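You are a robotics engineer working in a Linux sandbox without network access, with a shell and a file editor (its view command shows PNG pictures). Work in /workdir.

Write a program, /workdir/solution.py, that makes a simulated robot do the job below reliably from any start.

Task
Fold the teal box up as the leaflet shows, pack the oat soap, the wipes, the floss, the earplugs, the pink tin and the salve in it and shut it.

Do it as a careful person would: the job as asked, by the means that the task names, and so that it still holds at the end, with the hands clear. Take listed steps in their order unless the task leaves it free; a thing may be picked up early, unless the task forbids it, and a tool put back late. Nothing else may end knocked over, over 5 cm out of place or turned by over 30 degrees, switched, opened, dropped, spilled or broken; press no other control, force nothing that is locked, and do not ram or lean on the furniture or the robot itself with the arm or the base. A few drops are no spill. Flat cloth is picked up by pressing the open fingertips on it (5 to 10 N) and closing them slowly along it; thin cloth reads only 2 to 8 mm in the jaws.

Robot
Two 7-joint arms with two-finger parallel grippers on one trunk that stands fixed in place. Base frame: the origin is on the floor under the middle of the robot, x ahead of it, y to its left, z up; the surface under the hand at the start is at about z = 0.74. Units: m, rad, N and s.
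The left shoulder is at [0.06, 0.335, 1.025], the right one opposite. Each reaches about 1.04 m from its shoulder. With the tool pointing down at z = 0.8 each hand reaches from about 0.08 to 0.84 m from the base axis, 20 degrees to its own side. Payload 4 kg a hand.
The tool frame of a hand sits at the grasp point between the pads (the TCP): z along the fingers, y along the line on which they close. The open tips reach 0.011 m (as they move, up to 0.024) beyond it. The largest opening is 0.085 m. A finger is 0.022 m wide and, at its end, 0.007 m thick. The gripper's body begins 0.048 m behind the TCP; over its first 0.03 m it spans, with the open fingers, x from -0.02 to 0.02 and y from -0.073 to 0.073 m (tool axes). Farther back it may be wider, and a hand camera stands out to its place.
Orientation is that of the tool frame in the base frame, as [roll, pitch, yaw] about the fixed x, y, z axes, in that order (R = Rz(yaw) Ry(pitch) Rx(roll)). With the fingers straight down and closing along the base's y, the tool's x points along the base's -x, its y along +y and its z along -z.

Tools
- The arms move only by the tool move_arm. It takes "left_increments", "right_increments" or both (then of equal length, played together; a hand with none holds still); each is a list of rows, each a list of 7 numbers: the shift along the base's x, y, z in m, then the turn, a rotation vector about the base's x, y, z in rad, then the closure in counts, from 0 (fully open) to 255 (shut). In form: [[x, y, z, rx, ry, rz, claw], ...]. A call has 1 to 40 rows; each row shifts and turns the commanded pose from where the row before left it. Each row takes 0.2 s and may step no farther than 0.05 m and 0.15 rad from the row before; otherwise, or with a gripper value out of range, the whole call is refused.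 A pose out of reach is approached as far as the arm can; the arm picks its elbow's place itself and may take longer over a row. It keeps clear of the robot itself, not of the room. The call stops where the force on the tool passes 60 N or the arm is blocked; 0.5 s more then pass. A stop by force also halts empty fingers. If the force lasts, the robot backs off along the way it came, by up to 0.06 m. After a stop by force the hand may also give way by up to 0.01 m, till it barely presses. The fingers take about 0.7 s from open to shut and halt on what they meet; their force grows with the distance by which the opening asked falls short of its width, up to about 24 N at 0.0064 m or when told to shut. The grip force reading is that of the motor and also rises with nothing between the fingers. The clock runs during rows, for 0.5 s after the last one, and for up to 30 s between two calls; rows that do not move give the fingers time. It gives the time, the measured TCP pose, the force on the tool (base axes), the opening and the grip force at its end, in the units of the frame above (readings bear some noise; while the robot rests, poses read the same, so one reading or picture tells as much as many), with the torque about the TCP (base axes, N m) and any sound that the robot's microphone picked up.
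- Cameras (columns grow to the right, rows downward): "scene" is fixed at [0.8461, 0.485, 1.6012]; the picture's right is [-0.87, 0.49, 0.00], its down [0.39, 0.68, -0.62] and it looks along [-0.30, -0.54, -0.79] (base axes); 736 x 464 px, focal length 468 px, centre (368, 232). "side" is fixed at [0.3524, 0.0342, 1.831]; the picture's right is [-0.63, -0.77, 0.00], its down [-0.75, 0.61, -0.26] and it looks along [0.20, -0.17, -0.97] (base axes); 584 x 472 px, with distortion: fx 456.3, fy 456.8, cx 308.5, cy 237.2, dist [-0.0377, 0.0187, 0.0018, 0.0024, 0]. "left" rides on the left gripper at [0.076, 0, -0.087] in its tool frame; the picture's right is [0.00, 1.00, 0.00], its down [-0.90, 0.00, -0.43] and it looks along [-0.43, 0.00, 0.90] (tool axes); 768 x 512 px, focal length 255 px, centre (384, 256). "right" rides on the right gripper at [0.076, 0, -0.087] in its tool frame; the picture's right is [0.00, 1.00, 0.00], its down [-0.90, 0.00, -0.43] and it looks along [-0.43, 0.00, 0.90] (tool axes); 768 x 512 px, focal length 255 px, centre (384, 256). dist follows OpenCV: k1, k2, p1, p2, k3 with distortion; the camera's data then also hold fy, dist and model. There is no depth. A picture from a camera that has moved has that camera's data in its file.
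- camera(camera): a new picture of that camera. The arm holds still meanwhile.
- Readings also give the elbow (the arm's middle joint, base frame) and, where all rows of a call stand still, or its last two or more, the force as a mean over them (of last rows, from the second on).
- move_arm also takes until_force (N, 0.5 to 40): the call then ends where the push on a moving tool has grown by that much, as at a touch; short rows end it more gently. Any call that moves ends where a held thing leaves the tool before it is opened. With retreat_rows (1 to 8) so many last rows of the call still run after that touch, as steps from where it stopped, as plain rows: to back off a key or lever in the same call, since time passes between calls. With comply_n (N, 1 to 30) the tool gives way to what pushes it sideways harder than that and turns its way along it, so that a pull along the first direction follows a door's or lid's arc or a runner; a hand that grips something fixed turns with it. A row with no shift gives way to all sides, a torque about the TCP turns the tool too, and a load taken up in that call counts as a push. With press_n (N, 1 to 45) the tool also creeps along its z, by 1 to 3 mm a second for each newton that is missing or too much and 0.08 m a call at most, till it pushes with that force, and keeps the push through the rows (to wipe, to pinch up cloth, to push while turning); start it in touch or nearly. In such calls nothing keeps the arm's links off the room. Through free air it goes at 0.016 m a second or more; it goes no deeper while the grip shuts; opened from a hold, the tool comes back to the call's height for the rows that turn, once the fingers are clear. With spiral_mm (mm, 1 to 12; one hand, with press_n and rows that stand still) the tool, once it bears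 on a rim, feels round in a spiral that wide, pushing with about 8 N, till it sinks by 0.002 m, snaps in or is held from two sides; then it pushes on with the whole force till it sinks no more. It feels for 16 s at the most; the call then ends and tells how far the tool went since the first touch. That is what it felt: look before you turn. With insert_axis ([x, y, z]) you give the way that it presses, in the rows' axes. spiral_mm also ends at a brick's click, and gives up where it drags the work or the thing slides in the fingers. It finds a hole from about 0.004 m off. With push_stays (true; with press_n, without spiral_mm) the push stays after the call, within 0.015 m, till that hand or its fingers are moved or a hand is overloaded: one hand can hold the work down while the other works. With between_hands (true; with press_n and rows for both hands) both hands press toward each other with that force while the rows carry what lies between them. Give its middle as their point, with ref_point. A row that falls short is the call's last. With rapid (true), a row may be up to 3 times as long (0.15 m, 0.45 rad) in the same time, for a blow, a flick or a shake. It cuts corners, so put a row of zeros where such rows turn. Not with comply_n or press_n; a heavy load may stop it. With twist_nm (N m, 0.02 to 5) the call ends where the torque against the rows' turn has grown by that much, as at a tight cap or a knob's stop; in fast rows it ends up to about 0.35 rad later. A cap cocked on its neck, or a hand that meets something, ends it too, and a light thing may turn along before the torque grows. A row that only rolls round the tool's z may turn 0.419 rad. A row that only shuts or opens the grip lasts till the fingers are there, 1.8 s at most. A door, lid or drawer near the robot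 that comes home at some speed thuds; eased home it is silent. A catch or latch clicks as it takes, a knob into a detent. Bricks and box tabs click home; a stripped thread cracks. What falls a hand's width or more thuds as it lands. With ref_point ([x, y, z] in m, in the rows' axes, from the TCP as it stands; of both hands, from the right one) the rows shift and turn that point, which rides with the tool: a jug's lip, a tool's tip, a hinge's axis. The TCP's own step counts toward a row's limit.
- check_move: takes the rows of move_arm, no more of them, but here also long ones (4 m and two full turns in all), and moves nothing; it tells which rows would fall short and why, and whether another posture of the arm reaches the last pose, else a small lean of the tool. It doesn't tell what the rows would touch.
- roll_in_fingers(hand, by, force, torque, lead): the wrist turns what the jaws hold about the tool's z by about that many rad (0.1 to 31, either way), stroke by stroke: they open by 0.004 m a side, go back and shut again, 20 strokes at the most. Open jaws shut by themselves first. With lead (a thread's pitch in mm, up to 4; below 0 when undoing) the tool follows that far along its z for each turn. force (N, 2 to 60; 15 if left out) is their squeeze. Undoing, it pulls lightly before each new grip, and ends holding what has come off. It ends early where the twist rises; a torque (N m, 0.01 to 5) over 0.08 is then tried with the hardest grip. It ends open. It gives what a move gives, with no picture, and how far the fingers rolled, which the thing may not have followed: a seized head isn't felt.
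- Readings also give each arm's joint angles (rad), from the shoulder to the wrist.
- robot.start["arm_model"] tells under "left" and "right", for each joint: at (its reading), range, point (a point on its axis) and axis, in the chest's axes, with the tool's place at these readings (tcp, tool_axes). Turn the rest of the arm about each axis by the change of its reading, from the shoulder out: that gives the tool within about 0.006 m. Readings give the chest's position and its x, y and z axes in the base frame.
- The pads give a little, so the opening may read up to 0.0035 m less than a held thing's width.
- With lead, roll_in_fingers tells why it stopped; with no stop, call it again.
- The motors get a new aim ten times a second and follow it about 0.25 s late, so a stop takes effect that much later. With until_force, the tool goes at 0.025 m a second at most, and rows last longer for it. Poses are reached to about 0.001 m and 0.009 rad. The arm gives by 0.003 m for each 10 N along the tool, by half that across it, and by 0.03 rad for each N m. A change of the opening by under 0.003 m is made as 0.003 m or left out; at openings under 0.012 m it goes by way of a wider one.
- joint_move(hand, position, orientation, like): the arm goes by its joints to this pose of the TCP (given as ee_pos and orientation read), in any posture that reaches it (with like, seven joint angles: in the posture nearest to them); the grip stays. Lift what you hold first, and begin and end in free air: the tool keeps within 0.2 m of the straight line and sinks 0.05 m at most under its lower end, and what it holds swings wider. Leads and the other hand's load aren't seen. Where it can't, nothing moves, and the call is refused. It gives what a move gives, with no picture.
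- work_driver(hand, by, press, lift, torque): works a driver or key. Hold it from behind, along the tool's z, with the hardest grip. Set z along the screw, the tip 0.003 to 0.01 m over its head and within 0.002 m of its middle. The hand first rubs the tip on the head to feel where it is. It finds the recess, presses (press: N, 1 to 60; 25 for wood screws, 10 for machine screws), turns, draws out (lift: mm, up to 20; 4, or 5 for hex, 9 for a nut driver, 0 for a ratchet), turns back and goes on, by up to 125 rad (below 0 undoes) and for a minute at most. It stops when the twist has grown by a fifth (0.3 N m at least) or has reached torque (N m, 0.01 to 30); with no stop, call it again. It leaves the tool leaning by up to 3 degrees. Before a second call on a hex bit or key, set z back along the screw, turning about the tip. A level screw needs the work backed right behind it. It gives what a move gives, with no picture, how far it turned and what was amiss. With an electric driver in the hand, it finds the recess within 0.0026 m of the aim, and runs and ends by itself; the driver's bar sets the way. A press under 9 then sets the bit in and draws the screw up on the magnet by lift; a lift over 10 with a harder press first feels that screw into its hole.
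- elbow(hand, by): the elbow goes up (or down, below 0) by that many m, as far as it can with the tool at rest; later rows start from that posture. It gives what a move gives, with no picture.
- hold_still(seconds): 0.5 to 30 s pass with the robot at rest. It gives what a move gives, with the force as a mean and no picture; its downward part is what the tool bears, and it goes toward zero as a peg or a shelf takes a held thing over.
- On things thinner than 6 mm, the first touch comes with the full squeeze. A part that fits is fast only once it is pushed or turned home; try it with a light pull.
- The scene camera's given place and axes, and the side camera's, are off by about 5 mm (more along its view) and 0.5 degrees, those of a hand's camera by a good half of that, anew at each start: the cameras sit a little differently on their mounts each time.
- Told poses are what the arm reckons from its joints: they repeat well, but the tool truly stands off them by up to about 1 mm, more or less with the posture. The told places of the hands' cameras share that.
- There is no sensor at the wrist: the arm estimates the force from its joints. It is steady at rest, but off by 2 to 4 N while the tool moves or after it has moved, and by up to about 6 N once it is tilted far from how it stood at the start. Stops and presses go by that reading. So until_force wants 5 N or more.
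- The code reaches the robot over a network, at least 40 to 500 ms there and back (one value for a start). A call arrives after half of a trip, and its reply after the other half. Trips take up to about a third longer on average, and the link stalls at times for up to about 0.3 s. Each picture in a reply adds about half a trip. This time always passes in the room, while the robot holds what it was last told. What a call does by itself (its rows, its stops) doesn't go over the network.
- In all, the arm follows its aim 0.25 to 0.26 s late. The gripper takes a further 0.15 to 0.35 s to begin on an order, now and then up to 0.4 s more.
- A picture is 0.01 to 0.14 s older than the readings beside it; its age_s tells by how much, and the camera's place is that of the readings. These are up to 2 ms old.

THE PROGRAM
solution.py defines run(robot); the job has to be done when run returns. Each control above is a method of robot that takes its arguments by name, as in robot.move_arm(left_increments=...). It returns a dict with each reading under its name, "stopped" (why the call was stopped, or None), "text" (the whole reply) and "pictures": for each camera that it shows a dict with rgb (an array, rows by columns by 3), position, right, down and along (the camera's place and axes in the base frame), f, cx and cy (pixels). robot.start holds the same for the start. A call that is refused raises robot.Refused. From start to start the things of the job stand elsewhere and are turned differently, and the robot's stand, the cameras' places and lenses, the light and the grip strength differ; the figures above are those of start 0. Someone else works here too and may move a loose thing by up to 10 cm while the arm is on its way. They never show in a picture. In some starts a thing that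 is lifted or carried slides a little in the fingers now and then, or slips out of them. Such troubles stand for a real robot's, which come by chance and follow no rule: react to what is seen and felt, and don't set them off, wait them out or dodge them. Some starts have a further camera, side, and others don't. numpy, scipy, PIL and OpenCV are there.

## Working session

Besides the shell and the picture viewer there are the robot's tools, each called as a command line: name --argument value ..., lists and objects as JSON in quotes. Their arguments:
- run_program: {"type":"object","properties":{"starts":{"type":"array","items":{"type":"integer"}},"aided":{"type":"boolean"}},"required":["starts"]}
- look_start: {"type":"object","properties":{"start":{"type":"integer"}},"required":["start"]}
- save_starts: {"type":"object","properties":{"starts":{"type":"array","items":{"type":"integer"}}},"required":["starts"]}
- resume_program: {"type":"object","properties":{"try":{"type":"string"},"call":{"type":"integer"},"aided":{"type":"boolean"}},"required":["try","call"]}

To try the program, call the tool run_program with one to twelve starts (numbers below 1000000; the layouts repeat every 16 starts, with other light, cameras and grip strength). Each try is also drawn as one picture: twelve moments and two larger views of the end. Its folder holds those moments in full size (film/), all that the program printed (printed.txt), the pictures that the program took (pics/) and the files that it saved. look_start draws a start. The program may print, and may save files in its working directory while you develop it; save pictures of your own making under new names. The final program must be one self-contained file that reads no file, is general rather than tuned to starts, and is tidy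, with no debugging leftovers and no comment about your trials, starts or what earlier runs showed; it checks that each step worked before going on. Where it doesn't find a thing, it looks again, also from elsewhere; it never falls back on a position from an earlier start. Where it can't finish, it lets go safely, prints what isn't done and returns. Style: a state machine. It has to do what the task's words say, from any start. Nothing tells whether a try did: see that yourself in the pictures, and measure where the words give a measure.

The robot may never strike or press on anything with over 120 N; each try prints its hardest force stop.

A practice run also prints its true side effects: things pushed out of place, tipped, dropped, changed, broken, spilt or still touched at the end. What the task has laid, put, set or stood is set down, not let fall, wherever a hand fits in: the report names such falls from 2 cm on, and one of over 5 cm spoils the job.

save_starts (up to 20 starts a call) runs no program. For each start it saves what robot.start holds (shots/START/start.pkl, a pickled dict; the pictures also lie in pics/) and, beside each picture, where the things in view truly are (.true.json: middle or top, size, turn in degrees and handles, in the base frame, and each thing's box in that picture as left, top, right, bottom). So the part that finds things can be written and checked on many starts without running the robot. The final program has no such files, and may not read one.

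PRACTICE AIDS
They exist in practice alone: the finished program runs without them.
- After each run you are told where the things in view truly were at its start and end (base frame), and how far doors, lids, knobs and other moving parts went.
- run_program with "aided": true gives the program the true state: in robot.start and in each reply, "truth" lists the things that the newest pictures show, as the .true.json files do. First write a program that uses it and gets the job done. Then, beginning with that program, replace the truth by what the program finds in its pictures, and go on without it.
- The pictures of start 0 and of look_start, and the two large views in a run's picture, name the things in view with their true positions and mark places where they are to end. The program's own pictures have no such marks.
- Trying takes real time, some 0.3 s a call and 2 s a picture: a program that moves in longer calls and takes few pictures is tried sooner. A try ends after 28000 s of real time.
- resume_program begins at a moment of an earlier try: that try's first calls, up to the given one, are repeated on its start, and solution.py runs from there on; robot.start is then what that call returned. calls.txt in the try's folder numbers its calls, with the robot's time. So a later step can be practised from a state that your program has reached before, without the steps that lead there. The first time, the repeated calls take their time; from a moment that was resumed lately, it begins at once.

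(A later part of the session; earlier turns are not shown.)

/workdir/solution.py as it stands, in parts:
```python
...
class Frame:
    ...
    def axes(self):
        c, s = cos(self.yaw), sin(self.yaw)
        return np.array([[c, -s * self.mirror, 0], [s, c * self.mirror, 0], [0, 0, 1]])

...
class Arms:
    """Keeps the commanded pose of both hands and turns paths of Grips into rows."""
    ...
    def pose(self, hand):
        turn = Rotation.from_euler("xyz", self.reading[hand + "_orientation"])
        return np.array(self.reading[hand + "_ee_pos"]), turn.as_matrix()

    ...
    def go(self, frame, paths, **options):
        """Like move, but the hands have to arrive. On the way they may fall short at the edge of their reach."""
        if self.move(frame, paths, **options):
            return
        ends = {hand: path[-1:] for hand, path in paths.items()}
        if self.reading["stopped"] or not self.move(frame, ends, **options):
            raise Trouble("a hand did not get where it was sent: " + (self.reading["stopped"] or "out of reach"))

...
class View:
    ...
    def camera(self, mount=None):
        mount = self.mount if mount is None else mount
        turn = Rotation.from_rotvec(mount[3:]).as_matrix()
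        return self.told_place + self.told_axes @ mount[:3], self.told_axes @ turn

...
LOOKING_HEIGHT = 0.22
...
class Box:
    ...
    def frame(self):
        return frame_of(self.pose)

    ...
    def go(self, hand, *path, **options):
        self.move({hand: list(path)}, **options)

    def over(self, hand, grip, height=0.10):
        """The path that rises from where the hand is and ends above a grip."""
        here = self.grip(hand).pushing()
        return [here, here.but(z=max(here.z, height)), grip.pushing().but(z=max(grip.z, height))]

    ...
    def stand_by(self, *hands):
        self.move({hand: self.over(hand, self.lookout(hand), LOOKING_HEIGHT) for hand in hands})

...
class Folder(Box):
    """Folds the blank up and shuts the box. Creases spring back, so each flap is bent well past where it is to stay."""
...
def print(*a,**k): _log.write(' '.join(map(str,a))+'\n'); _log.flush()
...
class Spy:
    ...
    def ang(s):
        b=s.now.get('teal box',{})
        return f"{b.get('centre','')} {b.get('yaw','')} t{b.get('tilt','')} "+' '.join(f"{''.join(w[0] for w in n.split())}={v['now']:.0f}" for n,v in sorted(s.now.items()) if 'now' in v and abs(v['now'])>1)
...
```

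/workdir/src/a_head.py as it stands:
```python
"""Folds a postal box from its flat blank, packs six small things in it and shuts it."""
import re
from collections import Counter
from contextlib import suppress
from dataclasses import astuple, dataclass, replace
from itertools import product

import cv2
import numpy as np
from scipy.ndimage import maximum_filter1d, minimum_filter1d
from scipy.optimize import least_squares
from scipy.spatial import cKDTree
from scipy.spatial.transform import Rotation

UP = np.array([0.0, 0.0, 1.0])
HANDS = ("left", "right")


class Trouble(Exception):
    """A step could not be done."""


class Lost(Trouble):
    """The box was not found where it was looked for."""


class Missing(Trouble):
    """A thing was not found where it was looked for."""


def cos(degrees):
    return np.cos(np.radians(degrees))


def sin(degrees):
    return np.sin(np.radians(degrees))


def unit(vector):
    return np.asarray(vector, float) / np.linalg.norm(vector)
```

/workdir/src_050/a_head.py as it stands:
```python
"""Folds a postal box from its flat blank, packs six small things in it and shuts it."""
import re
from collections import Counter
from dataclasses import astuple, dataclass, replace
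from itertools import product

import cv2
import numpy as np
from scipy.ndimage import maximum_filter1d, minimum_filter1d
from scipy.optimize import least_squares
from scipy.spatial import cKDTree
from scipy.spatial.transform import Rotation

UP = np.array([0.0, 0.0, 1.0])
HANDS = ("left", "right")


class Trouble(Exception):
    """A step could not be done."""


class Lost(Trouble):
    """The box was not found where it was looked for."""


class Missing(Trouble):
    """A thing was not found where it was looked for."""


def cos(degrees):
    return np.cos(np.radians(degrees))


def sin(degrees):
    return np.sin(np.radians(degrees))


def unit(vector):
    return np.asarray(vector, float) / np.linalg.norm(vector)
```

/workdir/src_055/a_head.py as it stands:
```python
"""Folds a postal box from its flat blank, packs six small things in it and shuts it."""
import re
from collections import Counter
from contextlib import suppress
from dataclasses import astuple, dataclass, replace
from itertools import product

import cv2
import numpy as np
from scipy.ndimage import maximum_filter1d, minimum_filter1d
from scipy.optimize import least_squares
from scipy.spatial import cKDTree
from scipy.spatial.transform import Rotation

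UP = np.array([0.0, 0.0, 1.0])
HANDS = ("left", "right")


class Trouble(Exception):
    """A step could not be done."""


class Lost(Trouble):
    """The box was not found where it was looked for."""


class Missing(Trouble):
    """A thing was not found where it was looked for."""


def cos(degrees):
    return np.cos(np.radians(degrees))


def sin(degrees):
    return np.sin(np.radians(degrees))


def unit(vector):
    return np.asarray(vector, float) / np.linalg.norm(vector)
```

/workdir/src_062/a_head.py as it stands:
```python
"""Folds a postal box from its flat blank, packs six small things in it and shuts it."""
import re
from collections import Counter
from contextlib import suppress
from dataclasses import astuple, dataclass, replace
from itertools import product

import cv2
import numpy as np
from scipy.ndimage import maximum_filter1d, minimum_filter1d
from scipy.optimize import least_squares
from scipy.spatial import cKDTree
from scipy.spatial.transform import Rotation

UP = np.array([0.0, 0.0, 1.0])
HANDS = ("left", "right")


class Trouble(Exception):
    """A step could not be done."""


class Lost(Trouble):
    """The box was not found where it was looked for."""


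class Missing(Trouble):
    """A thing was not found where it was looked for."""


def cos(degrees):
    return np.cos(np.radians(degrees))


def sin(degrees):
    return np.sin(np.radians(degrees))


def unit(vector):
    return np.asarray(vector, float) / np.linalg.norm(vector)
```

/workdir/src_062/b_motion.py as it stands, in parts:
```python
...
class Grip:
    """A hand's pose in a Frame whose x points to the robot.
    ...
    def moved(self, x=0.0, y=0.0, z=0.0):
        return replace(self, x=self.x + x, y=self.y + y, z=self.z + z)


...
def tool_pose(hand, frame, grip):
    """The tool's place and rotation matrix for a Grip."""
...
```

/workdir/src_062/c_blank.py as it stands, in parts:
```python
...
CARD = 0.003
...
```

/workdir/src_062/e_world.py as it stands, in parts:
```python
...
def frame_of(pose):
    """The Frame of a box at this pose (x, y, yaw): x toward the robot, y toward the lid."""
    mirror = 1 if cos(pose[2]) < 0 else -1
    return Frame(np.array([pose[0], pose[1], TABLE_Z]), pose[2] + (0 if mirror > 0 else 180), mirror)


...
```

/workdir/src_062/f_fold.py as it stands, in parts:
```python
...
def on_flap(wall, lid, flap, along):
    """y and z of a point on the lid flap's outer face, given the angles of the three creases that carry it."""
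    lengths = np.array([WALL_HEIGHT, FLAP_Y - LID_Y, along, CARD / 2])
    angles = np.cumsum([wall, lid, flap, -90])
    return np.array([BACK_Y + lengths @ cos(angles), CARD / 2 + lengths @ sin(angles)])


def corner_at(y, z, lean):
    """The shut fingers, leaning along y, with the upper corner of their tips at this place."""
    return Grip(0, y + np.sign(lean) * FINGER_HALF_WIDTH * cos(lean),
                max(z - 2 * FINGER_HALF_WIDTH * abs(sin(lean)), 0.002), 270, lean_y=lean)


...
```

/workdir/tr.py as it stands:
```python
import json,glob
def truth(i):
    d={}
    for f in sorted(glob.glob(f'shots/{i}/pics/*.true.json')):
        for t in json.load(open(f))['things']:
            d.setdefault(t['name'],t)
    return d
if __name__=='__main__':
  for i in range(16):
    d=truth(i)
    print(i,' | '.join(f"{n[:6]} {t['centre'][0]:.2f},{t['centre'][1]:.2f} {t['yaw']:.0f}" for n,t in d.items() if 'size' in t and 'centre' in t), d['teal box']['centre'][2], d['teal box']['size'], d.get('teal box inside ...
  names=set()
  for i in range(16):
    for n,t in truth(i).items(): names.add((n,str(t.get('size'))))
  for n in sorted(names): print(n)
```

View /workdir/v/a.png

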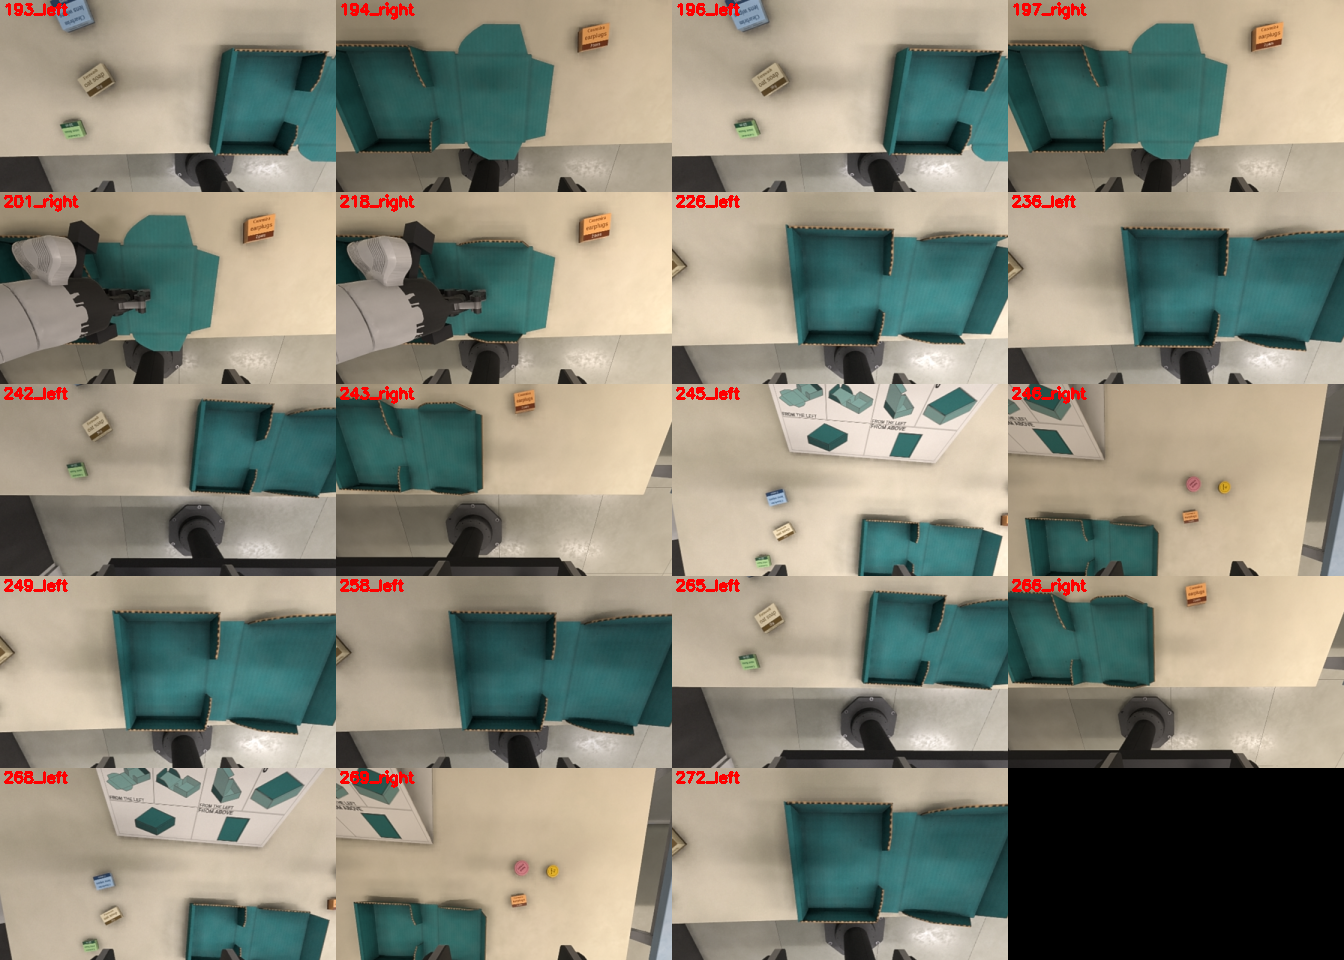

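```bash
cd /workdir; cat > probe.py <<'E'

def run(robot):
    global SPY
    SPY=R=Spy(robot)
    for c in ('scene','side','left','right'):
        try: R.camera(camera=c); print(c,R.ang())
        except Exception as e: print(e)
    for k in ('left_ee_pos','right_ee_pos','right_orientation','left_wrist_force','right_wrist_force','text'): print(k,R.start[k])
E
cat src/[a-y]_*.py probe.py > solution.py; sed -n 185,200p runs/062_start203/calls.txt; grep -n "" runs/062_start203/calls.txt | head -3
```

```text
185 354.8 s camera
186 359.6 s move_arm
187 362.2 s move_arm
188 364.4 s move_arm
189 365.7 s move_arm
190 370.1 s move_arm
191 373.6 s move_arm
192 373.6 s camera
193 378.3 s move_arm
194 380.1 s move_arm
195 385.6 s move_arm
196 389.4 s move_arm
197 391.8 s move_arm
198 398.1 s move_arm
199 400.8 s move_arm
200 400.9 s camera
1:1 9.0 s joint_move
2:2 17.4 s joint_move
3:3 18.1 s move_arm
```

resume_program --try "062_start203" --call 197 --aided true

```text
start 203: the program ran to its end; ended at 392 s after 4 calls; force stops 0; side effects: order box is still touched; picture: runs/064_start203/film.png
truly, at the start (base frame, m): teal box middle [0.553, 0.138, 0.741], turned 169.0 degrees; oat soap middle [0.578, 0.385, 0.75], turned -61.0 degrees; teal box inside top [0.553, 0.137, 0.743], turned 169.0 degrees; wipes middle [0.684, 0.425, 0.749], turned 105.0 degrees; floss middle [0.486, 0.482, 0.748], turned 98.0 degrees; earplugs middle [0.718, -0.149, 0.75], turned -82.0 degrees; pink tin middle [0.72, -0.291, 0.749], turned 131.0 degrees; salve middle [0.712, -0.382, 0.749], turned -178.0 degrees; teal box lid middle [0.514, -0.059, 0.741], turned to 0.0 degrees (shut 90.0, open 0.0); teal box lid flap middle [0.496, -0.151, 0.741],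 turned to 0.0 degrees (shut 90.0, open 0.0); teal box left lid wing middle [0.619, -0.083, 0.741], turned to 0.0 degrees (shut 90.0, open 0.0); teal box right lid wing middle [0.409, -0.041, 0.741], turned to 0.0 degrees (shut 90.0, open 0.0); teal box back wall middle [0.533, 0.037, 0.741], turned to -0.0 degrees (shut 90.0, open 0.0); teal box left back ear middle [0.649, 0.015, 0.741], turned to 0.0 degrees (shut 90.0, open 0.0); teal box right front ear middle [0.457, 0.262, 0.741], turned to -0.0 degrees (shut 90.0, open 0.0); teal box front wall middle [0.573, 0.24, 0.741], turned to -0.0 degrees (shut 90.0, open 0.0)
truly, at the end (base frame, m): teal box middle [0.528, 0.096, 0.741], turned 178.0 degrees; oat soap middle [0.582, 0.408, 0.75], turned -62.0 degrees; teal box inside top [0.528, 0.094, 0.743], turned 178.0 degrees; wipes middle [0.684, 0.425, 0.749], turned 105.0 degrees; floss middle [0.486, 0.482, 0.748], turned 98.0 degrees; earplugs middle [0.625, -0.285, 0.75], turned -81.0 degrees; pink tin middle [0.72, -0.291, 0.749], turned 131.0 degrees; salve middle [0.712, -0.382, 0.749], turned -178.0 degrees; teal box inner wall middle [0.531, 0.165, 0.768], turned to 87.2 degrees (shut 90.0, open 0.0); teal box front wall middle [0.531, 0.172, 0.768], turned to 89.5 degrees (shut 90.0, open 0.0); teal box wall top middle [0.531, 0.169, 0.794], turned to 92.0 degrees (shut 90.0, open 0.0); teal box left side middle [0.619, 0.092, 0.768], turned to 89.4 degrees (shut 90.0, open 0.0); teal box right side middle [0.436, 0.099, 0.768], turned to 89.4 degrees (shut 90.0, open 0.0); teal box left back ear middle [0.587, 0.017, 0.768], turned to 83.6 degrees (shut 90.0, open 0.0); teal box left front ear middle [0.593, 0.166, 0.768], turned to 89.6 degrees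 (shut 90.0, open 0.0); teal box right back ear middle [0.462, 0.022, 0.768], turned to 83.8 degrees (shut 90.0, open 0.0)
truly, parts that move: teal box lid turns from 90 (shut) to 0 (open) degrees: 0 at the start, -0.2 to 0.1 on the way, 0.1 at the end; teal box lid flap turns from 90 (shut) to 0 (open) degrees: 0 at the start, -0.1 to 104.1 on the way, 51.4 at the end; teal box left lid wing turns from 90 (shut) to 0 (open) degrees: 0 at the start, 0 to 172 on the way, 88.5 at the end; teal box right lid wing turns from 90 (shut) to 0 (open) degrees: 0 at the start, 0 to 172 on the way, 88.4 at the end; teal box back wall turns from 90 (shut) to 0 (open) degrees: -0 at the start, -0.1 to 0.2 on the way, -0.1 at the end; teal box left back ear turns from 90 (shut) to 0 (open) degrees: 0 at the start, -27.2 to 172 on the way, 83.6 at the end; teal box right front ear turns from 90 (shut) to 0 (open) degrees: -0 at the start, -31.7 to 167.7 on the way, 89.6 at the end; teal box front wall turns from 90 (shut) to 0 (open) degrees: -0 at the start, -0.1 to 90.7 on the way, 89.5 at the end
```

resume_program --try "062_start203" --call 198 --aided true

```text
start 203: the program ran to its end; ended at 399 s after 4 calls; force stops 0; side effects: none; picture: runs/065_start203/film.png
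truly, at the start (base frame, m): teal box middle [0.553, 0.138, 0.741], turned 169.0 degrees; oat soap middle [0.578, 0.385, 0.75], turned -61.0 degrees; teal box inside top [0.553, 0.137, 0.743], turned 169.0 degrees; wipes middle [0.684, 0.425, 0.749], turned 105.0 degrees; floss middle [0.486, 0.482, 0.748], turned 98.0 degrees; earplugs middle [0.718, -0.149, 0.75], turned -82.0 degrees; pink tin middle [0.72, -0.291, 0.749], turned 131.0 degrees; salve middle [0.712, -0.382, 0.749], turned -178.0 degrees; teal box lid middle [0.514, -0.059, 0.741], turned to 0.0 degrees (shut 90.0, open 0.0); teal box lid flap middle [0.496, -0.151, 0.741], turned to 0.0 degrees (shut 90.0, open 0.0); teal box left lid wing middle [0.619, -0.083, 0.741], turned to 0.0 degrees (shut 90.0, open 0.0); teal box right lid wing middle [0.409, -0.041, 0.741], turned to 0.0 degrees (shut 90.0, open 0.0); teal box back wall middle [0.533, 0.037, 0.741], turned to -0.0 degrees (shut 90.0, open 0.0); teal box left back ear middle [0.649, 0.015, 0.741], turned to 0.0 degrees (shut 90.0, open 0.0); teal box right front ear middle [0.457, 0.262, 0.741], turned to -0.0 degrees (shut 90.0, open 0.0); teal box front wall middle [0.573, 0.24, 0.741], turned to -0.0 degrees (shut 90.0, open 0.0)
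truly, at the end (base frame, m): teal box middle [0.528, 0.096, 0.741], turned 178.0 degrees; oat soap middle [0.582, 0.408, 0.75], turned -62.0 degrees; teal box inside top [0.528, 0.094, 0.743], turned 178.0 degrees; wipes middle [0.684, 0.425, 0.749], turned 105.0 degrees; floss middle [0.486, 0.482, 0.748], turned 98.0 degrees; earplugs middle [0.625, -0.285, 0.75], turned -81.0 degrees; pink tin middle [0.72, -0.291, 0.749], turned 131.0 degrees; salve middle [0.712, -0.382, 0.749], turned -178.0 degrees; teal box lid flap middle [0.516, -0.183, 0.798], turned to 51.5 degrees (shut 90.0, open 0.0); teal box right lid wing middle [0.432, -0.099, 0.783], turned to 88.3 degrees (shut 90.0, open 0.0); teal box wall top middle [0.531, 0.169, 0.794], turned to 92.0 degrees (shut 90.0, open 0.0); teal box lid middle [0.519, -0.103, 0.762], turned to 7.5 degrees (shut 90.0, open 0.0); teal box left lid wing middle [0.607, -0.106, 0.783], turned to 88.5 degrees (shut 90.0, open 0.0); teal box front wall middle [0.531, 0.172, 0.768], turned to 89.5 degrees (shut 90.0, open 0.0); teal box right front ear middle [0.468, 0.172, 0.768], turned to 89.6 degrees (shut 90.0, open 0.0); teal box inner wall middle [0.531, 0.165, 0.768], turned to 87.2 degrees (shut 90.0, open 0.0)
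truly, parts that move: teal box lid turns from 90 (shut) to 0 (open) degrees: 0 at the start, 0 to 7.5 on the way, 7.5 at the end; teal box lid flap turns from 90 (shut) to 0 (open) degrees: 0 at the start, 0 to 51.5 on the way, 51.5 at the end; teal box left lid wing turns from 90 (shut) to 0 (open) degrees: 0 at the start, 0 to 88.5 on the way, 88.5 at the end; teal box right lid wing turns from 90 (shut) to 0 (open) degrees: 0 at the start, 0 to 88.3 on the way, 88.3 at the end; teal box back wall turns from 90 (shut) to 0 (open) degrees: -0 at the start, -0 to -0 on the way, -0 at the end; teal box left back ear turns from 90 (shut) to 0 (open) degrees: 0 at the start, 0 to 83.6 on the way, 83.6 at the end; teal box right front ear turns from 90 (shut) to 0 (open) degrees: -0 at the start, -0 to 89.6 on the way, 89.6 at the end; teal box front wall turns from 90 (shut) to 0 (open) degrees: -0 at the start, -0 to 89.5 on the way, 89.5 at the end
```

```bash
cd /workdir; cat runs/064*/log.txt | cut -c1-300; cat runs/065*/log.txt | cut -c1-300; ls runs/064* runs/065*
```

```text
scene [0.528, 0.096, 0.741] 178.0 t0 fw=90 iw=87 lbe=84 lfe=90 ls=89 rbe=84 rs=89 wt=92
side [0.528, 0.096, 0.741] 178.0 t0 fw=90 iw=87 lbe=84 lfe=90 ls=89 rbe=84 rs=89 wt=92
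left [0.528, 0.096, 0.741] 178.0 t0 fw=90 iw=87 lbe=84 lfe=90 ls=89 rbe=84 rs=89 wt=92
right [0.528, 0.096, 0.741] 178.0 t0 fw=90 iw=87 lbe=84 lfe=90 ls=89 rbe=84 rs=89 wt=92
left_ee_pos [0.5279, 0.0933, 0.7688]
right_ee_pos [0.5181, -0.1812, 0.9095]
right_orientation [-3.14, 0.445, -1.607]
left_wrist_force [-1.5, 0.6, 35.1]
right_wrist_force [-0.2, 1.5, 0.0]
text clock: 391.8
left_ee_pos: [0.5279, 0.0933, 0.7688]
left_orientation: [3.112, 0.354, 1.524]
left_wrist_force: [-1.5, 0.6, 35.1]
left_wrist_torque: [-0.22, -0.25, 0.16]
left_finger_gap: 0.0
left_gripper_force: 25.6
left_joint angles: [0.201, 0.81, -0.105, 1.73, -0.515, 0.557, -1.365]
left_elbow: [0.3591, 0.275, 1.3159]
right_ee_pos: [0.5181, -0.1812, 0.9095]
right_orientation: [-3.14, 0.445, -1.607]
right_wrist_force: [-0.2, 1.5, 0.0]
right_wrist_torque: [-0.25, -0.01, -0.1]
right_finger_gap: 0.0
right_gripper_force: 28.7
right_joint angles: [0.445, 0.578, 0.621, 1.751, -0.874, 1.131, -1.023]
right_elbow: [0.2729, -0.2349, 1.375]
right joints allow a turn about the tool's z of: [2.269, -5.76]
chest position: [-0.0005, -0.0002, 1.0246]
chest axes: [[1.0, 0.0, 0.0007], [0.0, 1.0, 0.0001], [-0.0007, -0.0001, 1.0]]
scene [0.528, 0.096, 0.741] 178.0 t0 fw=90 iw=87 lfe=90 llw=88 l=8 lf=52 rlw=88 wt=92
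side [0.528, 0.096, 0.741] 178.0 t0 fw=90 iw=87 lfe=90 llw=88 l=8 lf=52 rlw=88 wt=92
left [0.528, 0.096, 0.741] 178.0 t0 fw=90 iw=87 lfe=90 llw=88 l=8 lf=52 rlw=88 wt=92
right [0.528, 0.096, 0.741] 178.0 t0 fw=90 iw=87 llw=88 l=8 lf=52 rfe=90 rlw=88 wt=92
left_ee_pos [0.5012, 0.2761, 0.991]
right_ee_pos [0.4856, -0.1232, 0.9906]
right_orientation [3.14, -0.007, -0.04]
left_wrist_force [-1.9, 0.0, -1.9]
right_wrist_force [1.1, 0.3, 0.3]
text clock: 398.1
left_ee_pos: [0.5012, 0.2761, 0.991]
left_orientation: [3.138, -0.002, -0.037]
left_wrist_force: [-1.9, 0.0, -1.9]
left_wrist_torque: [-0.1, -0.53, -0.02]
left_finger_gap: 0.0848
left_gripper_force: 0.1
left_joint angles: [0.003, 0.377, -0.159, 1.578, 0.061, 1.19, -0.138]
left_elbow: [0.2141, 0.335, 1.4159]
right_ee_pos: [0.4856, -0.1232, 0.9906]
right_orientation: [3.14, -0.007, -0.04]
right_wrist_force: [1.1, 0.3, 0.3]
right_wrist_torque: [-0.03, 0.04, -0.14]
right_finger_gap: 0.0848
right_gripper_force: 0.0
right_joint angles: [0.737, 0.445, 0.431, 1.497, -0.188, 1.234, -0.321]
right_elbow: [0.1999, -0.2109, 1.403]
left joints allow a turn about the tool's z of: [4.189, -4.014]
right joints allow a turn about the tool's z of: [3.491, -4.538]
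chest position: [-0.0001, -0.0, 1.0248]
chest axes: [[1.0, 0.0, 0.0], [0.0, 1.0, 0.0], [0.0, 0.0, 1.0]]
runs/064_start203:
c1.jpg
c1.pkl
c2.jpg
c2.pkl
c3.jpg
c3.pkl
c4.jpg
c4.pkl
calls.txt
film
film.png
log.txt
pics
printed.txt
solution.py
states.pkl

runs/065_start203:
c1.jpg
c1.pkl
c2.jpg
c2.pkl
c3.jpg
c3.pkl
c4.jpg
c4.pkl
calls.txt
film
film.png
log.txt
pics
printed.txt
solution.py
states.pkl
```

resume_program --try "062_start203" --call 196 --aided true

```text
start 203: the program ran to its end; ended at 390 s after 4 calls; force stops 0; side effects: order box is still touched; picture: runs/066_start203/film.png
truly, at the start (base frame, m): teal box middle [0.553, 0.138, 0.741], turned 169.0 degrees; oat soap middle [0.578, 0.385, 0.75], turned -61.0 degrees; teal box inside top [0.553, 0.137, 0.743], turned 169.0 degrees; wipes middle [0.684, 0.425, 0.749], turned 105.0 degrees; floss middle [0.486, 0.482, 0.748], turned 98.0 degrees; earplugs middle [0.718, -0.149, 0.75], turned -82.0 degrees; pink tin middle [0.72, -0.291, 0.749], turned 131.0 degrees; salve middle [0.712, -0.382, 0.749], turned -178.0 degrees; teal box lid middle [0.514, -0.059, 0.741], turned to 0.0 degrees (shut 90.0, open 0.0); teal box lid flap middle [0.496, -0.151, 0.741], turned to 0.0 degrees (shut 90.0, open 0.0); teal box left lid wing middle [0.619, -0.083, 0.741], turned to 0.0 degrees (shut 90.0, open 0.0); teal box right lid wing middle [0.409, -0.041, 0.741], turned to 0.0 degrees (shut 90.0, open 0.0); teal box back wall middle [0.533, 0.037, 0.741], turned to -0.0 degrees (shut 90.0, open 0.0); teal box left back ear middle [0.649, 0.015, 0.741], turned to 0.0 degrees (shut 90.0, open 0.0); teal box right front ear middle [0.457, 0.262, 0.741], turned to -0.0 degrees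 (shut 90.0, open 0.0); teal box front wall middle [0.573, 0.24, 0.741], turned to -0.0 degrees (shut 90.0, open 0.0)
truly, at the end (base frame, m): teal box middle [0.528, 0.096, 0.741], turned 178.0 degrees; oat soap middle [0.582, 0.408, 0.75], turned -62.0 degrees; teal box inside top [0.528, 0.094, 0.743], turned 178.0 degrees; wipes middle [0.684, 0.425, 0.749], turned 105.0 degrees; floss middle [0.486, 0.482, 0.748], turned 98.0 degrees; earplugs middle [0.625, -0.285, 0.75], turned -81.0 degrees; pink tin middle [0.72, -0.291, 0.749], turned 131.0 degrees; salve middle [0.712, -0.382, 0.749], turned -178.0 degrees; teal box inner wall middle [0.531, 0.165, 0.768], turned to 87.2 degrees (shut 90.0, open 0.0); teal box front wall middle [0.531, 0.172, 0.768], turned to 89.5 degrees (shut 90.0, open 0.0); teal box wall top middle [0.531, 0.169, 0.794], turned to 92.1 degrees (shut 90.0, open 0.0); teal box left side middle [0.619, 0.092, 0.768], turned to 89.3 degrees (shut 90.0, open 0.0); teal box right side middle [0.436, 0.099, 0.768], turned to 89.4 degrees (shut 90.0, open 0.0); teal box left back ear middle [0.587, 0.016, 0.768], turned to 83.6 degrees (shut 90.0, open 0.0); teal box right back ear middle [0.462, 0.022, 0.768], turned to 83.8 degrees (shut 90.0, open 0.0); teal box back wall middle [0.523, -0.007, 0.744], turned to 5.2 degrees (shut 90.0, open 0.0)
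truly, parts that move: teal box lid turns from 90 (shut) to 0 (open) degrees: 0 at the start, -0.2 to 0.1 on the way, 0.1 at the end; teal box lid flap turns from 90 (shut) to 0 (open) degrees: 0 at the start, -0.1 to 104.1 on the way, 51.4 at the end; teal box left lid wing turns from 90 (shut) to 0 (open) degrees: 0 at the start, 0 to 172 on the way, 88.5 at the end; teal box right lid wing turns from 90 (shut) to 0 (open) degrees: 0 at the start, 0 to 172 on the way, 88.4 at the end; teal box back wall turns from 90 (shut) to 0 (open) degrees: -0 at the start, -0.1 to 5.2 on the way, 5.2 at the end; teal box left back ear turns from 90 (shut) to 0 (open) degrees: 0 at the start, -27.2 to 172 on the way, 83.6 at the end; teal box right front ear turns from 90 (shut) to 0 (open) degrees: -0 at the start, -31.7 to 167.7 on the way, 89.6 at the end; teal box front wall turns from 90 (shut) to 0 (open) degrees: -0 at the start, -0.1 to 90.7 on the way, 89.5 at the end
```

```bash
cd /workdir; cat runs/066*/log.txt | cut -c1-300 | head -12; python3 - <<'E'
import cv2,numpy as np
a=[cv2.imread(f'runs/066_start203/c{i}.jpg') for i in (1,2,3,4)]
a=[cv2.resize(x,(700,450)) for x in a]
cv2.imwrite('v/a.png',np.vstack([np.hstack(a[:2]),np.hstack(a[2:])]))
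E
```

```text
scene [0.528, 0.096, 0.741] 178.0 t0 fw=90 iw=87 lbe=84 lfe=90 ls=89 rbe=84 rs=89 wt=92
side [0.528, 0.096, 0.741] 178.0 t0 fw=90 iw=87 lbe=84 lfe=90 ls=89 rbe=84 rs=89 wt=92
left [0.528, 0.096, 0.741] 178.0 t0 fw=90 iw=87 lbe=84 lfe=90 ls=89 rbe=84 rs=89 wt=92
right [0.528, 0.096, 0.741] 178.0 t0 bw=5 fw=90 iw=87 lbe=84 ls=89 rbe=84 rs=89 wt=92
left_ee_pos [0.5279, 0.0933, 0.7688]
right_ee_pos [0.5278, 0.0534, 0.9616]
right_orientation [3.138, 0.255, -1.613]
left_wrist_force [-1.4, 0.3, 34.8]
right_wrist_force [0.0, 0.3, 0.8]
text clock: 389.4
left_ee_pos: [0.5279, 0.0933, 0.7688]
left_orientation: [3.112, 0.354, 1.525]
```

View /workdir/v/a.png

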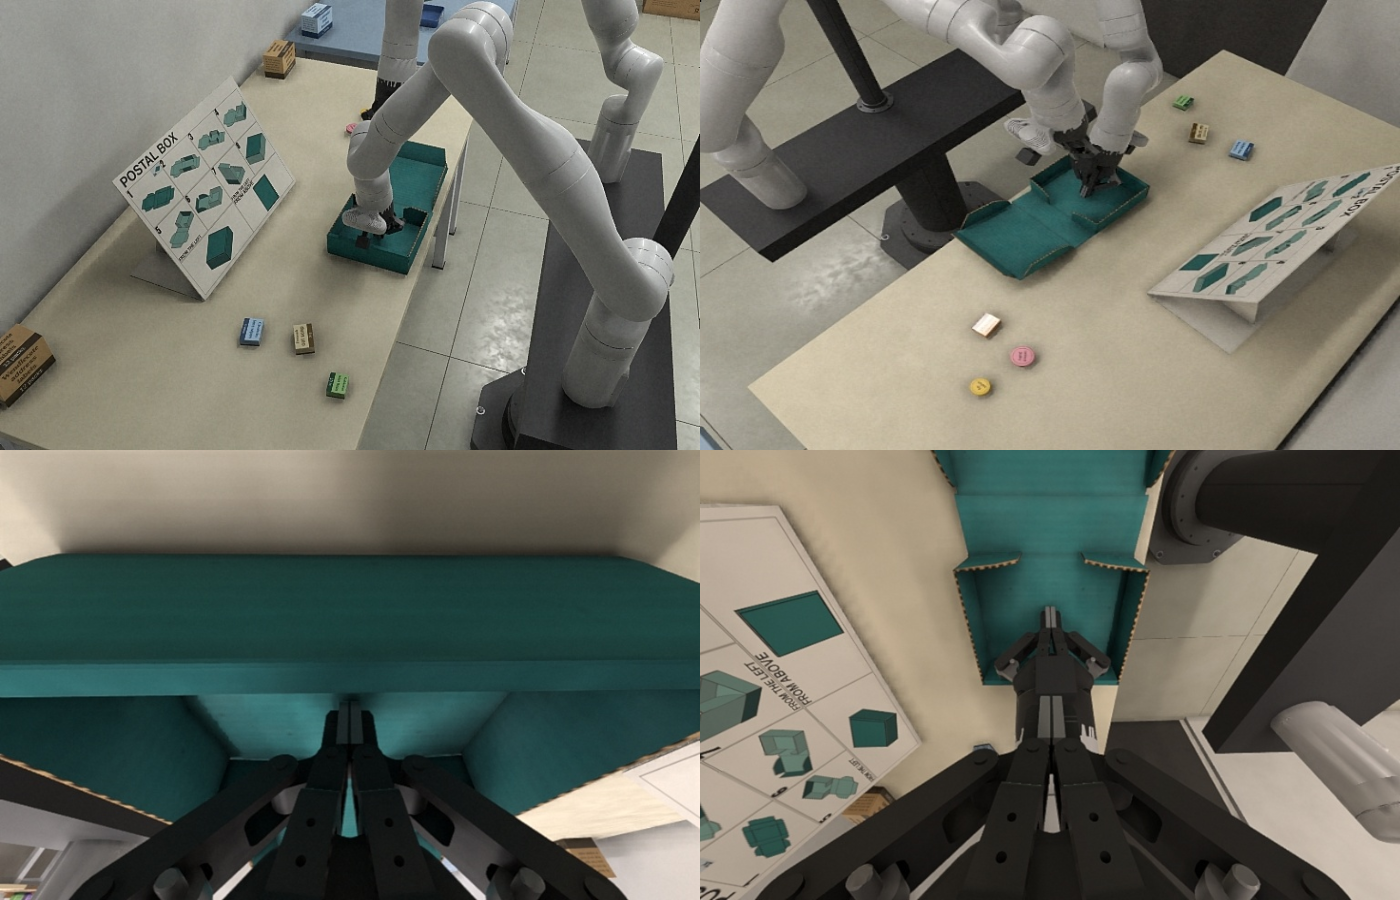

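```bash
cd /workdir; cat lib.py; python3 - <<'E'
exec(open('/workdir/src_062/a_head.py').read()) if False else None
import glob
src=''.join(open(f).read() for f in sorted(glob.glob('/workdir/src/[a-h]_*.py')))
exec(src)
def pushing(wall): return corner_at(*on_flap(wall, min(wall / 2, 11), 56, 0.018), np.interp(wall, (20, 70), (30, 15)))
for yaw in (177.8,178,178.2):
    fr=frame_of(np.array([.528,.096,yaw]))
    print(tool_pose('right',fr,pushing(35).moved(y=.04))[0]-[0.5181,-0.1812,0.9095], tool_pose('right',fr,pushing(92))[0]-[0.5278,0.0534,0.9616],tool_pose('left',fr,Grip(0,.01,CARD,270,lean_y=-20))[0]-[0.5279,0.0933,0.7688])
E
grep -h "raise_back_wall:10" runs/0[5-6]*/log.txt | cut -c1-200 | head -50
```

```text
import glob,json,cv2,numpy as np
exec(''.join(open(f).read() for f in sorted(glob.glob('/workdir/src/[a-e]_*.py'))))
from tr import truth
np.set_printoptions(precision=4,suppress=True,linewidth=200)
def pic(f):
    c=json.load(open(f[:-4]+'.json')); c['rgb']=cv2.imread(f)[...,::-1].copy(); return c
def views(run,mounts):
    out=[]
    for f in sorted(glob.glob(run+'/pics/*t.png'),key=lambda f:int(f.split('/')[-1].split('_')[0])):
        h=f.split('_')[-1][:-4]; p=pic(f); v=View(p,mounts[h]); v.hand=h; v.file=f; v.bgr=p['rgb'][...,::-1].copy(); out.append(v)
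    return out
def true_pose(T):
    """box pose from all listed pivots (flat blank)"""
    b=T['teal box']; L={'front wall':(0,-.1032),'wall top':(0,-.1330),'inner wall':(0,-.1630),'back wall':(0,.1031),'lid':(0,.2011),'lid flap':(0,.2949),'right side':(.118,0),'left side':(-.118,0)}
    P=[(0,0)];Q=[b['centre'][:2]]
    for n,p in L.items():
        if 'teal box '+n in T: P.append(p);Q.append(T['teal box '+n]['centre'][:2])
    P=np.array(P);Q=np.array(Q)
    return least_squares(lambda v:(v[:2]+turned(P,v[2])-Q).ravel(),[*b['centre'][:2],b['yaw']%360]).x
import pickle
def cview(run,n,mount=None):
    d=sorted(glob.glob(f'/workdir/runs/{run}'))[0]; p=pickle.load(open(f'{d}/c{n}.pkl','rb')); p['rgb']=cv2.imread(f'{d}/c{n}.jpg')[...,::-1].copy()
    v=View(p,np.zeros(6) if mount is None else mount); v.bgr=p['rgb'][...,::-1].copy(); return v
[-7.43193024e-04  1.49854282e-04  6.60241760e-05] [-0.00145398 -0.00045425  0.00037788] [3.10106465e-05 9.04156367e-04 4.99316457e-04]
[2.23957301e-04 1.14390490e-04 6.60241760e-05] [-0.00130368 -0.00045976  0.00037788] [3.72797310e-05 9.03926490e-04 4.99316457e-04]
[1.19122553e-03 8.23028979e-05 6.60241760e-05] [-0.00115336 -0.00046474  0.00037788] [4.35495796e-05 9.03718498e-04 4.99316457e-04]
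  229 raise_back_wall:10 r e[0 0 0] F[-2  2  3] g0 [0.537, 0.091, 0.741] 178.0 t0 bw=88 fw=90 iw=86 ls=90 lf=65 rbe=90 rs=90 wt=93
  182 raise_back_wall:10 r e[ 0 -1  1] F[0 0 4] g0 [0.527, 0.087, 0.741] 178.0 t0 bw=88 fw=90 iw=87 lbe=90 ls=91 lf=65 rs=91 wt=92
  196 raise_back_wall:10 r e[ 0 -1  1] F[-2 -2  2] g0 [0.533, 0.073, 0.741] 178.0 t0 bw=88 fw=90 iw=88 lbe=90 ls=91 lf=64 rs=91 wt=91
  194 raise_back_wall:10 l e[1 0 0] F[1 1 1] g0 [0.516, -0.079, 0.741] 1.0 t0 bw=90 fw=90 iw=88 lbe=90 ls=91 lf=63 rs=91 wt=92
  224 raise_back_wall:10 r e[ 1 -1  2] F[1 2 2] g0 [0.538, 0.09, 0.741] 177.0 t0 bw=87 fw=90 iw=87 lbe=90 ls=91 lf=65 rs=91 wt=92
  196 raise_back_wall:10 r e[0 0 0] F[1 2 5] g0 [0.524, 0.088, 0.741] 178.0 t0 bw=89 fw=90 iw=90 ls=89 lf=64 rbe=90 rs=89 wt=89
  182 raise_back_wall:10 r e[1 0 1] F[0 3 3] g0 [0.527, 0.086, 0.741] 178.0 t0 bw=88 fw=90 iw=87 ls=91 lf=64 rbe=90 rs=91 wt=92
  240 raise_back_wall:10 r e[0 0 0] F[-1  0  1] g0 [0.519, 0.077, 0.741] 178.0 t0 bw=89 fw=90 iw=86 lbe=90 ls=91 lf=64 rs=91 wt=93
  229 raise_back_wall:10 r e[0 0 0] F[0 1 2] g0 [0.533, 0.083, 0.741] -180.0 t0 bw=90 fw=90 iw=87 ls=91 lf=63 rbe=90 rs=91 wt=92
  190 raise_back_wall:10 r e[0 0 0] F[0 0 4] g0 [0.538, 0.095, 0.741] -178.0 t0 bw=88 fw=90 iw=87 ls=91 lf=64 rbe=90 rs=91 wt=93
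  230 raise_back_wall:10 r e[ 2 -2  2] F[0 0 4] g0 [0.535, 0.08, 0.741] 180.0 t0 bw=87 fw=90 iw=88 lbe=90 ls=91 lf=66 rs=91 wt=92
  196 raise_back_wall:10 r e[ 0 -1  1] F[-1  0  0] g0 [0.531, 0.082, 0.741] -179.0 t0 bw=88 fw=90 iw=87 ls=90 lf=63 rbe=90 rs=90 wt=92
  211 raise_back_wall:10 r e[ 2 -1  1] F[1 2 4] g0 [0.513, 0.079, 0.741] -179.0 t0 bw=88 fw=90 iw=88 lbe=90 ls=91 lf=65 rs=91 wt=92
  199 raise_back_wall:10 l e[0 0 1] F[0 1 1] g0 [0.505, -0.07, 0.741] 3.0 t0 bw=89 fw=90 iw=86 lbe=90 ls=91 lf=63 rs=91 wt=93
  220 raise_back_wall:10 l e[ 1 -1  2] F[0 1 4] g0 [0.534, -0.077, 0.741] 0.0 t0 bw=87 fw=90 iw=88 lbe=90 ls=91 lf=65 rs=91 wt=91
  208 raise_back_wall:10 r e[0 1 0] F[-1  3  4] g0 [0.536, 0.097, 0.741] -178.0 t0 bw=90 fw=90 iw=86 lbe=90 ls=91 lf=63 rs=91 wt=93
  239 raise_back_wall:10 r e[ 1 -1  0] F[-1  1  4] g0 [0.517, 0.084, 0.741] 179.0 t0 bw=90 fw=90 iw=86 ls=91 lf=62 rbe=90 rs=91 wt=93
  227 raise_back_wall:10 r e[0 0 0] F[-2  0  3] g0 [0.476, 0.077, 0.741] 180.0 t0 bw=89 fw=90 iw=87 ls=91 lf=64 rbe=90 rs=91 wt=92
  222 raise_back_wall:10 r e[0 0 1] F[-1  2  3] g0 [0.528, 0.08, 0.741] 180.0 t0 bw=87 fw=90 iw=87 ls=91 lf=64 rbe=90 rs=91 wt=92
  211 raise_back_wall:10 r e[-1 -1  3] F[ 2 -1  5] g0 [0.517, 0.081, 0.741] 178.0 t0 bw=86 fw=90 iw=87 lbe=90 ls=91 lf=67 rs=91 wt=92
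  204 raise_back_wall:10 r e[-1  0  1] F[-1  1  3] g0 [0.529, 0.093, 0.741] 178.0 t0 bw=88 fw=90 iw=88 ls=90 lf=64 rbe=90 rs=90 wt=92
```

```bash
cd /workdir; cat > e30.py <<'E'

def run(robot):
    global SPY
    SPY=R=Spy(robot); A=Arms(R); B=Folder(A,np.array([.528,.096,178.])); B.pose[:2]+=ERR*B.frame.axes[:2,1]; self=B
    def look(tag):
        d={}
        for c in ('scene','side',B.back):
            R.camera(camera=c); d.update({k:round(v['now']) for k,v in R.now.items() if k in('back wall','lid','lid flap')})
        print('   LOOK',tag,d)
    outside = pushing(0).moved(y=0.03)
    self.go(self.back, *self.over(self.back, outside, LOOKING_HEIGHT), outside.moved(z=0.03), outside)
    for part in STAGES:
        self.go(self.back, *[pushing(w) for w in part]); look(part[-1])
    self.go(self.back, *[pushing(wall) for wall in (75, 60, 45, 35)], pushing(35).moved(y=0.04))
    self.stand_by(self.back); look('end')
ERR=0
STAGES=[(0,),(3,6),(10,15),(20,26),(33,40),(48,56,64,72,80,86,92)]
def pushing(wall): return corner_at(*on_flap(wall, min(wall / 2, 11), 56, 0.018), np.interp(wall, (20, 70), (30, 15)))
E
cat src/[a-y]_*.py e30.py > solution.py
```

```text
(no output)
```

resume_program --try "062_start203" --call 194 --aided true

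```text
start 203: the program ran to its end; ended at 402 s after 30 calls; force stops 0; side effects: order box is still touched; picture: runs/067_start203/film.png
truly, at the start (base frame, m): teal box middle [0.553, 0.138, 0.741], turned 169.0 degrees; oat soap middle [0.578, 0.385, 0.75], turned -61.0 degrees; teal box inside top [0.553, 0.137, 0.743], turned 169.0 degrees; wipes middle [0.684, 0.425, 0.749], turned 105.0 degrees; floss middle [0.486, 0.482, 0.748], turned 98.0 degrees; earplugs middle [0.718, -0.149, 0.75], turned -82.0 degrees; pink tin middle [0.72, -0.291, 0.749], turned 131.0 degrees; salve middle [0.712, -0.382, 0.749], turned -178.0 degrees; teal box lid middle [0.514, -0.059, 0.741], turned to 0.0 degrees (shut 90.0, open 0.0); teal box lid flap middle [0.496, -0.151, 0.741], turned to 0.0 degrees (shut 90.0, open 0.0); teal box left lid wing middle [0.619, -0.083, 0.741], turned to 0.0 degrees (shut 90.0, open 0.0); teal box right lid wing middle [0.409, -0.041, 0.741], turned to 0.0 degrees (shut 90.0, open 0.0); teal box back wall middle [0.533, 0.037, 0.741], turned to -0.0 degrees (shut 90.0, open 0.0); teal box left back ear middle [0.649, 0.015, 0.741], turned to 0.0 degrees (shut 90.0, open 0.0); teal box right front ear middle [0.457, 0.262, 0.741], turned to -0.0 degrees (shut 90.0, open 0.0); teal box front wall middle [0.573, 0.24, 0.741], turned to -0.0 degrees (shut 90.0, open 0.0)
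truly, at the end (base frame, m): teal box middle [0.528, 0.096, 0.741], turned 178.0 degrees; oat soap middle [0.582, 0.408, 0.75], turned -62.0 degrees; teal box inside top [0.528, 0.094, 0.743], turned 178.0 degrees; wipes middle [0.684, 0.425, 0.749], turned 105.0 degrees; floss middle [0.486, 0.482, 0.748], turned 98.0 degrees; earplugs middle [0.625, -0.285, 0.75], turned -81.0 degrees; pink tin middle [0.72, -0.291, 0.749], turned 131.0 degrees; salve middle [0.712, -0.382, 0.749], turned -178.0 degrees; teal box inner wall middle [0.531, 0.165, 0.768], turned to 87.2 degrees (shut 90.0, open 0.0); teal box front wall middle [0.531, 0.172, 0.768], turned to 89.5 degrees (shut 90.0, open 0.0); teal box wall top middle [0.531, 0.169, 0.794], turned to 92.0 degrees (shut 90.0, open 0.0); teal box left side middle [0.62, 0.092, 0.768], turned to 89.4 degrees (shut 90.0, open 0.0); teal box right side middle [0.436, 0.1, 0.768], turned to 89.4 degrees (shut 90.0, open 0.0); teal box left back ear middle [0.587, 0.017, 0.768], turned to 83.7 degrees (shut 90.0, open 0.0); teal box left front ear middle [0.593, 0.166, 0.768], turned to 89.6 degrees (shut 90.0, open 0.0); teal box right back ear middle [0.462, 0.022, 0.768], turned to 83.9 degrees (shut 90.0, open 0.0)
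truly, parts that move: teal box lid turns from 90 (shut) to 0 (open) degrees: 0 at the start, -0.2 to 0.1 on the way, 0.1 at the end; teal box lid flap turns from 90 (shut) to 0 (open) degrees: 0 at the start, -0.1 to 104.1 on the way, 62.6 at the end; teal box left lid wing turns from 90 (shut) to 0 (open) degrees: 0 at the start, 0 to 172 on the way, 88.5 at the end; teal box right lid wing turns from 90 (shut) to 0 (open) degrees: 0 at the start, 0 to 172 on the way, 88.4 at the end; teal box back wall turns from 90 (shut) to 0 (open) degrees: -0 at the start, -0.1 to 0.2 on the way, -0.1 at the end; teal box left back ear turns from 90 (shut) to 0 (open) degrees: 0 at the start, -27.2 to 172 on the way, 83.7 at the end; teal box right front ear turns from 90 (shut) to 0 (open) degrees: -0 at the start, -31.7 to 167.7 on the way, 89.6 at the end; teal box front wall turns from 90 (shut) to 0 (open) degrees: -0 at the start, -0.1 to 90.7 on the way, 89.5 at the end
```

```bash
cd /workdir; cat runs/067*/log.txt | cut -c1-200
```

```text
  1 run:9 r e[1 0 0] F[ 0 -1  0] g0 [0.528, 0.096, 0.741] 178.0 t0 fw=90 iw=87 lbe=82 lfe=90 ls=91 lf=51 rs=91 wt=92
  2 run:11 r e[1 1 1] F[-1  1  0] g0 [0.528, 0.096, 0.741] 178.0 t0 fw=90 iw=87 lbe=82 lfe=90 ls=91 lf=53 rs=91 wt=92
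   LOOK 0 {'lid flap': 53}
  6 run:11 r e[0 0 0] F[ 0 -2 -1] g0 [0.528, 0.096, 0.741] 178.0 t0 fw=90 iw=87 lbe=82 lfe=90 ls=91 lf=54 rs=91 wt=92
   LOOK 6 {'lid flap': 54}
  10 run:11 r e[0 1 1] F[1 1 0] g0 [0.528, 0.096, 0.741] 178.0 t0 fw=90 iw=87 lbe=82 lfe=90 ls=91 lf=55 rs=91 wt=92
   LOOK 15 {'lid flap': 55}
  14 run:11 r e[1 1 0] F[ 0  0 -2] g0 [0.528, 0.096, 0.741] 178.0 t0 fw=90 iw=87 lbe=83 lfe=90 ls=90 lf=59 rs=90 wt=92
   LOOK 26 {'lid flap': 59}
  18 run:11 r e[1 0 1] F[1 0 0] g0 [0.528, 0.096, 0.741] 178.0 t0 fw=90 iw=87 lbe=84 lfe=90 ls=89 lf=62 rs=89 wt=92
   LOOK 40 {'lid flap': 63}
  22 run:11 r e[1 0 0] F[ 0 -1  0] g0 [0.528, 0.096, 0.741] 178.0 t0 fw=90 iw=87 lbe=84 lfe=90 ls=89 rbe=84 rs=89 wt=92
   LOOK 92 {}
  26 run:12 r e[0 0 1] F[-1 -1  0] g0 [0.528, 0.096, 0.741] 178.0 t0 fw=90 iw=87 lbe=84 lfe=90 ls=89 rbe=84 rs=89 wt=92
   LOOK end {}
```

```bash
cd /workdir; python3 - <<'E'
import cv2,numpy as np
a=[cv2.imread(f'runs/067_start203/c{i}.jpg') for i in (4,8,12,16,20,24)]
print(a[0].shape)
a=[cv2.resize(x[40:340,150:450],(450,450),interpolation=cv2.INTER_CUBIC) for x in a]
cv2.imwrite('v/a.png',np.vstack([np.hstack(a[:3]),np.hstack(a[3:])]))
E
```

```text
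(472, 584, 3)
```

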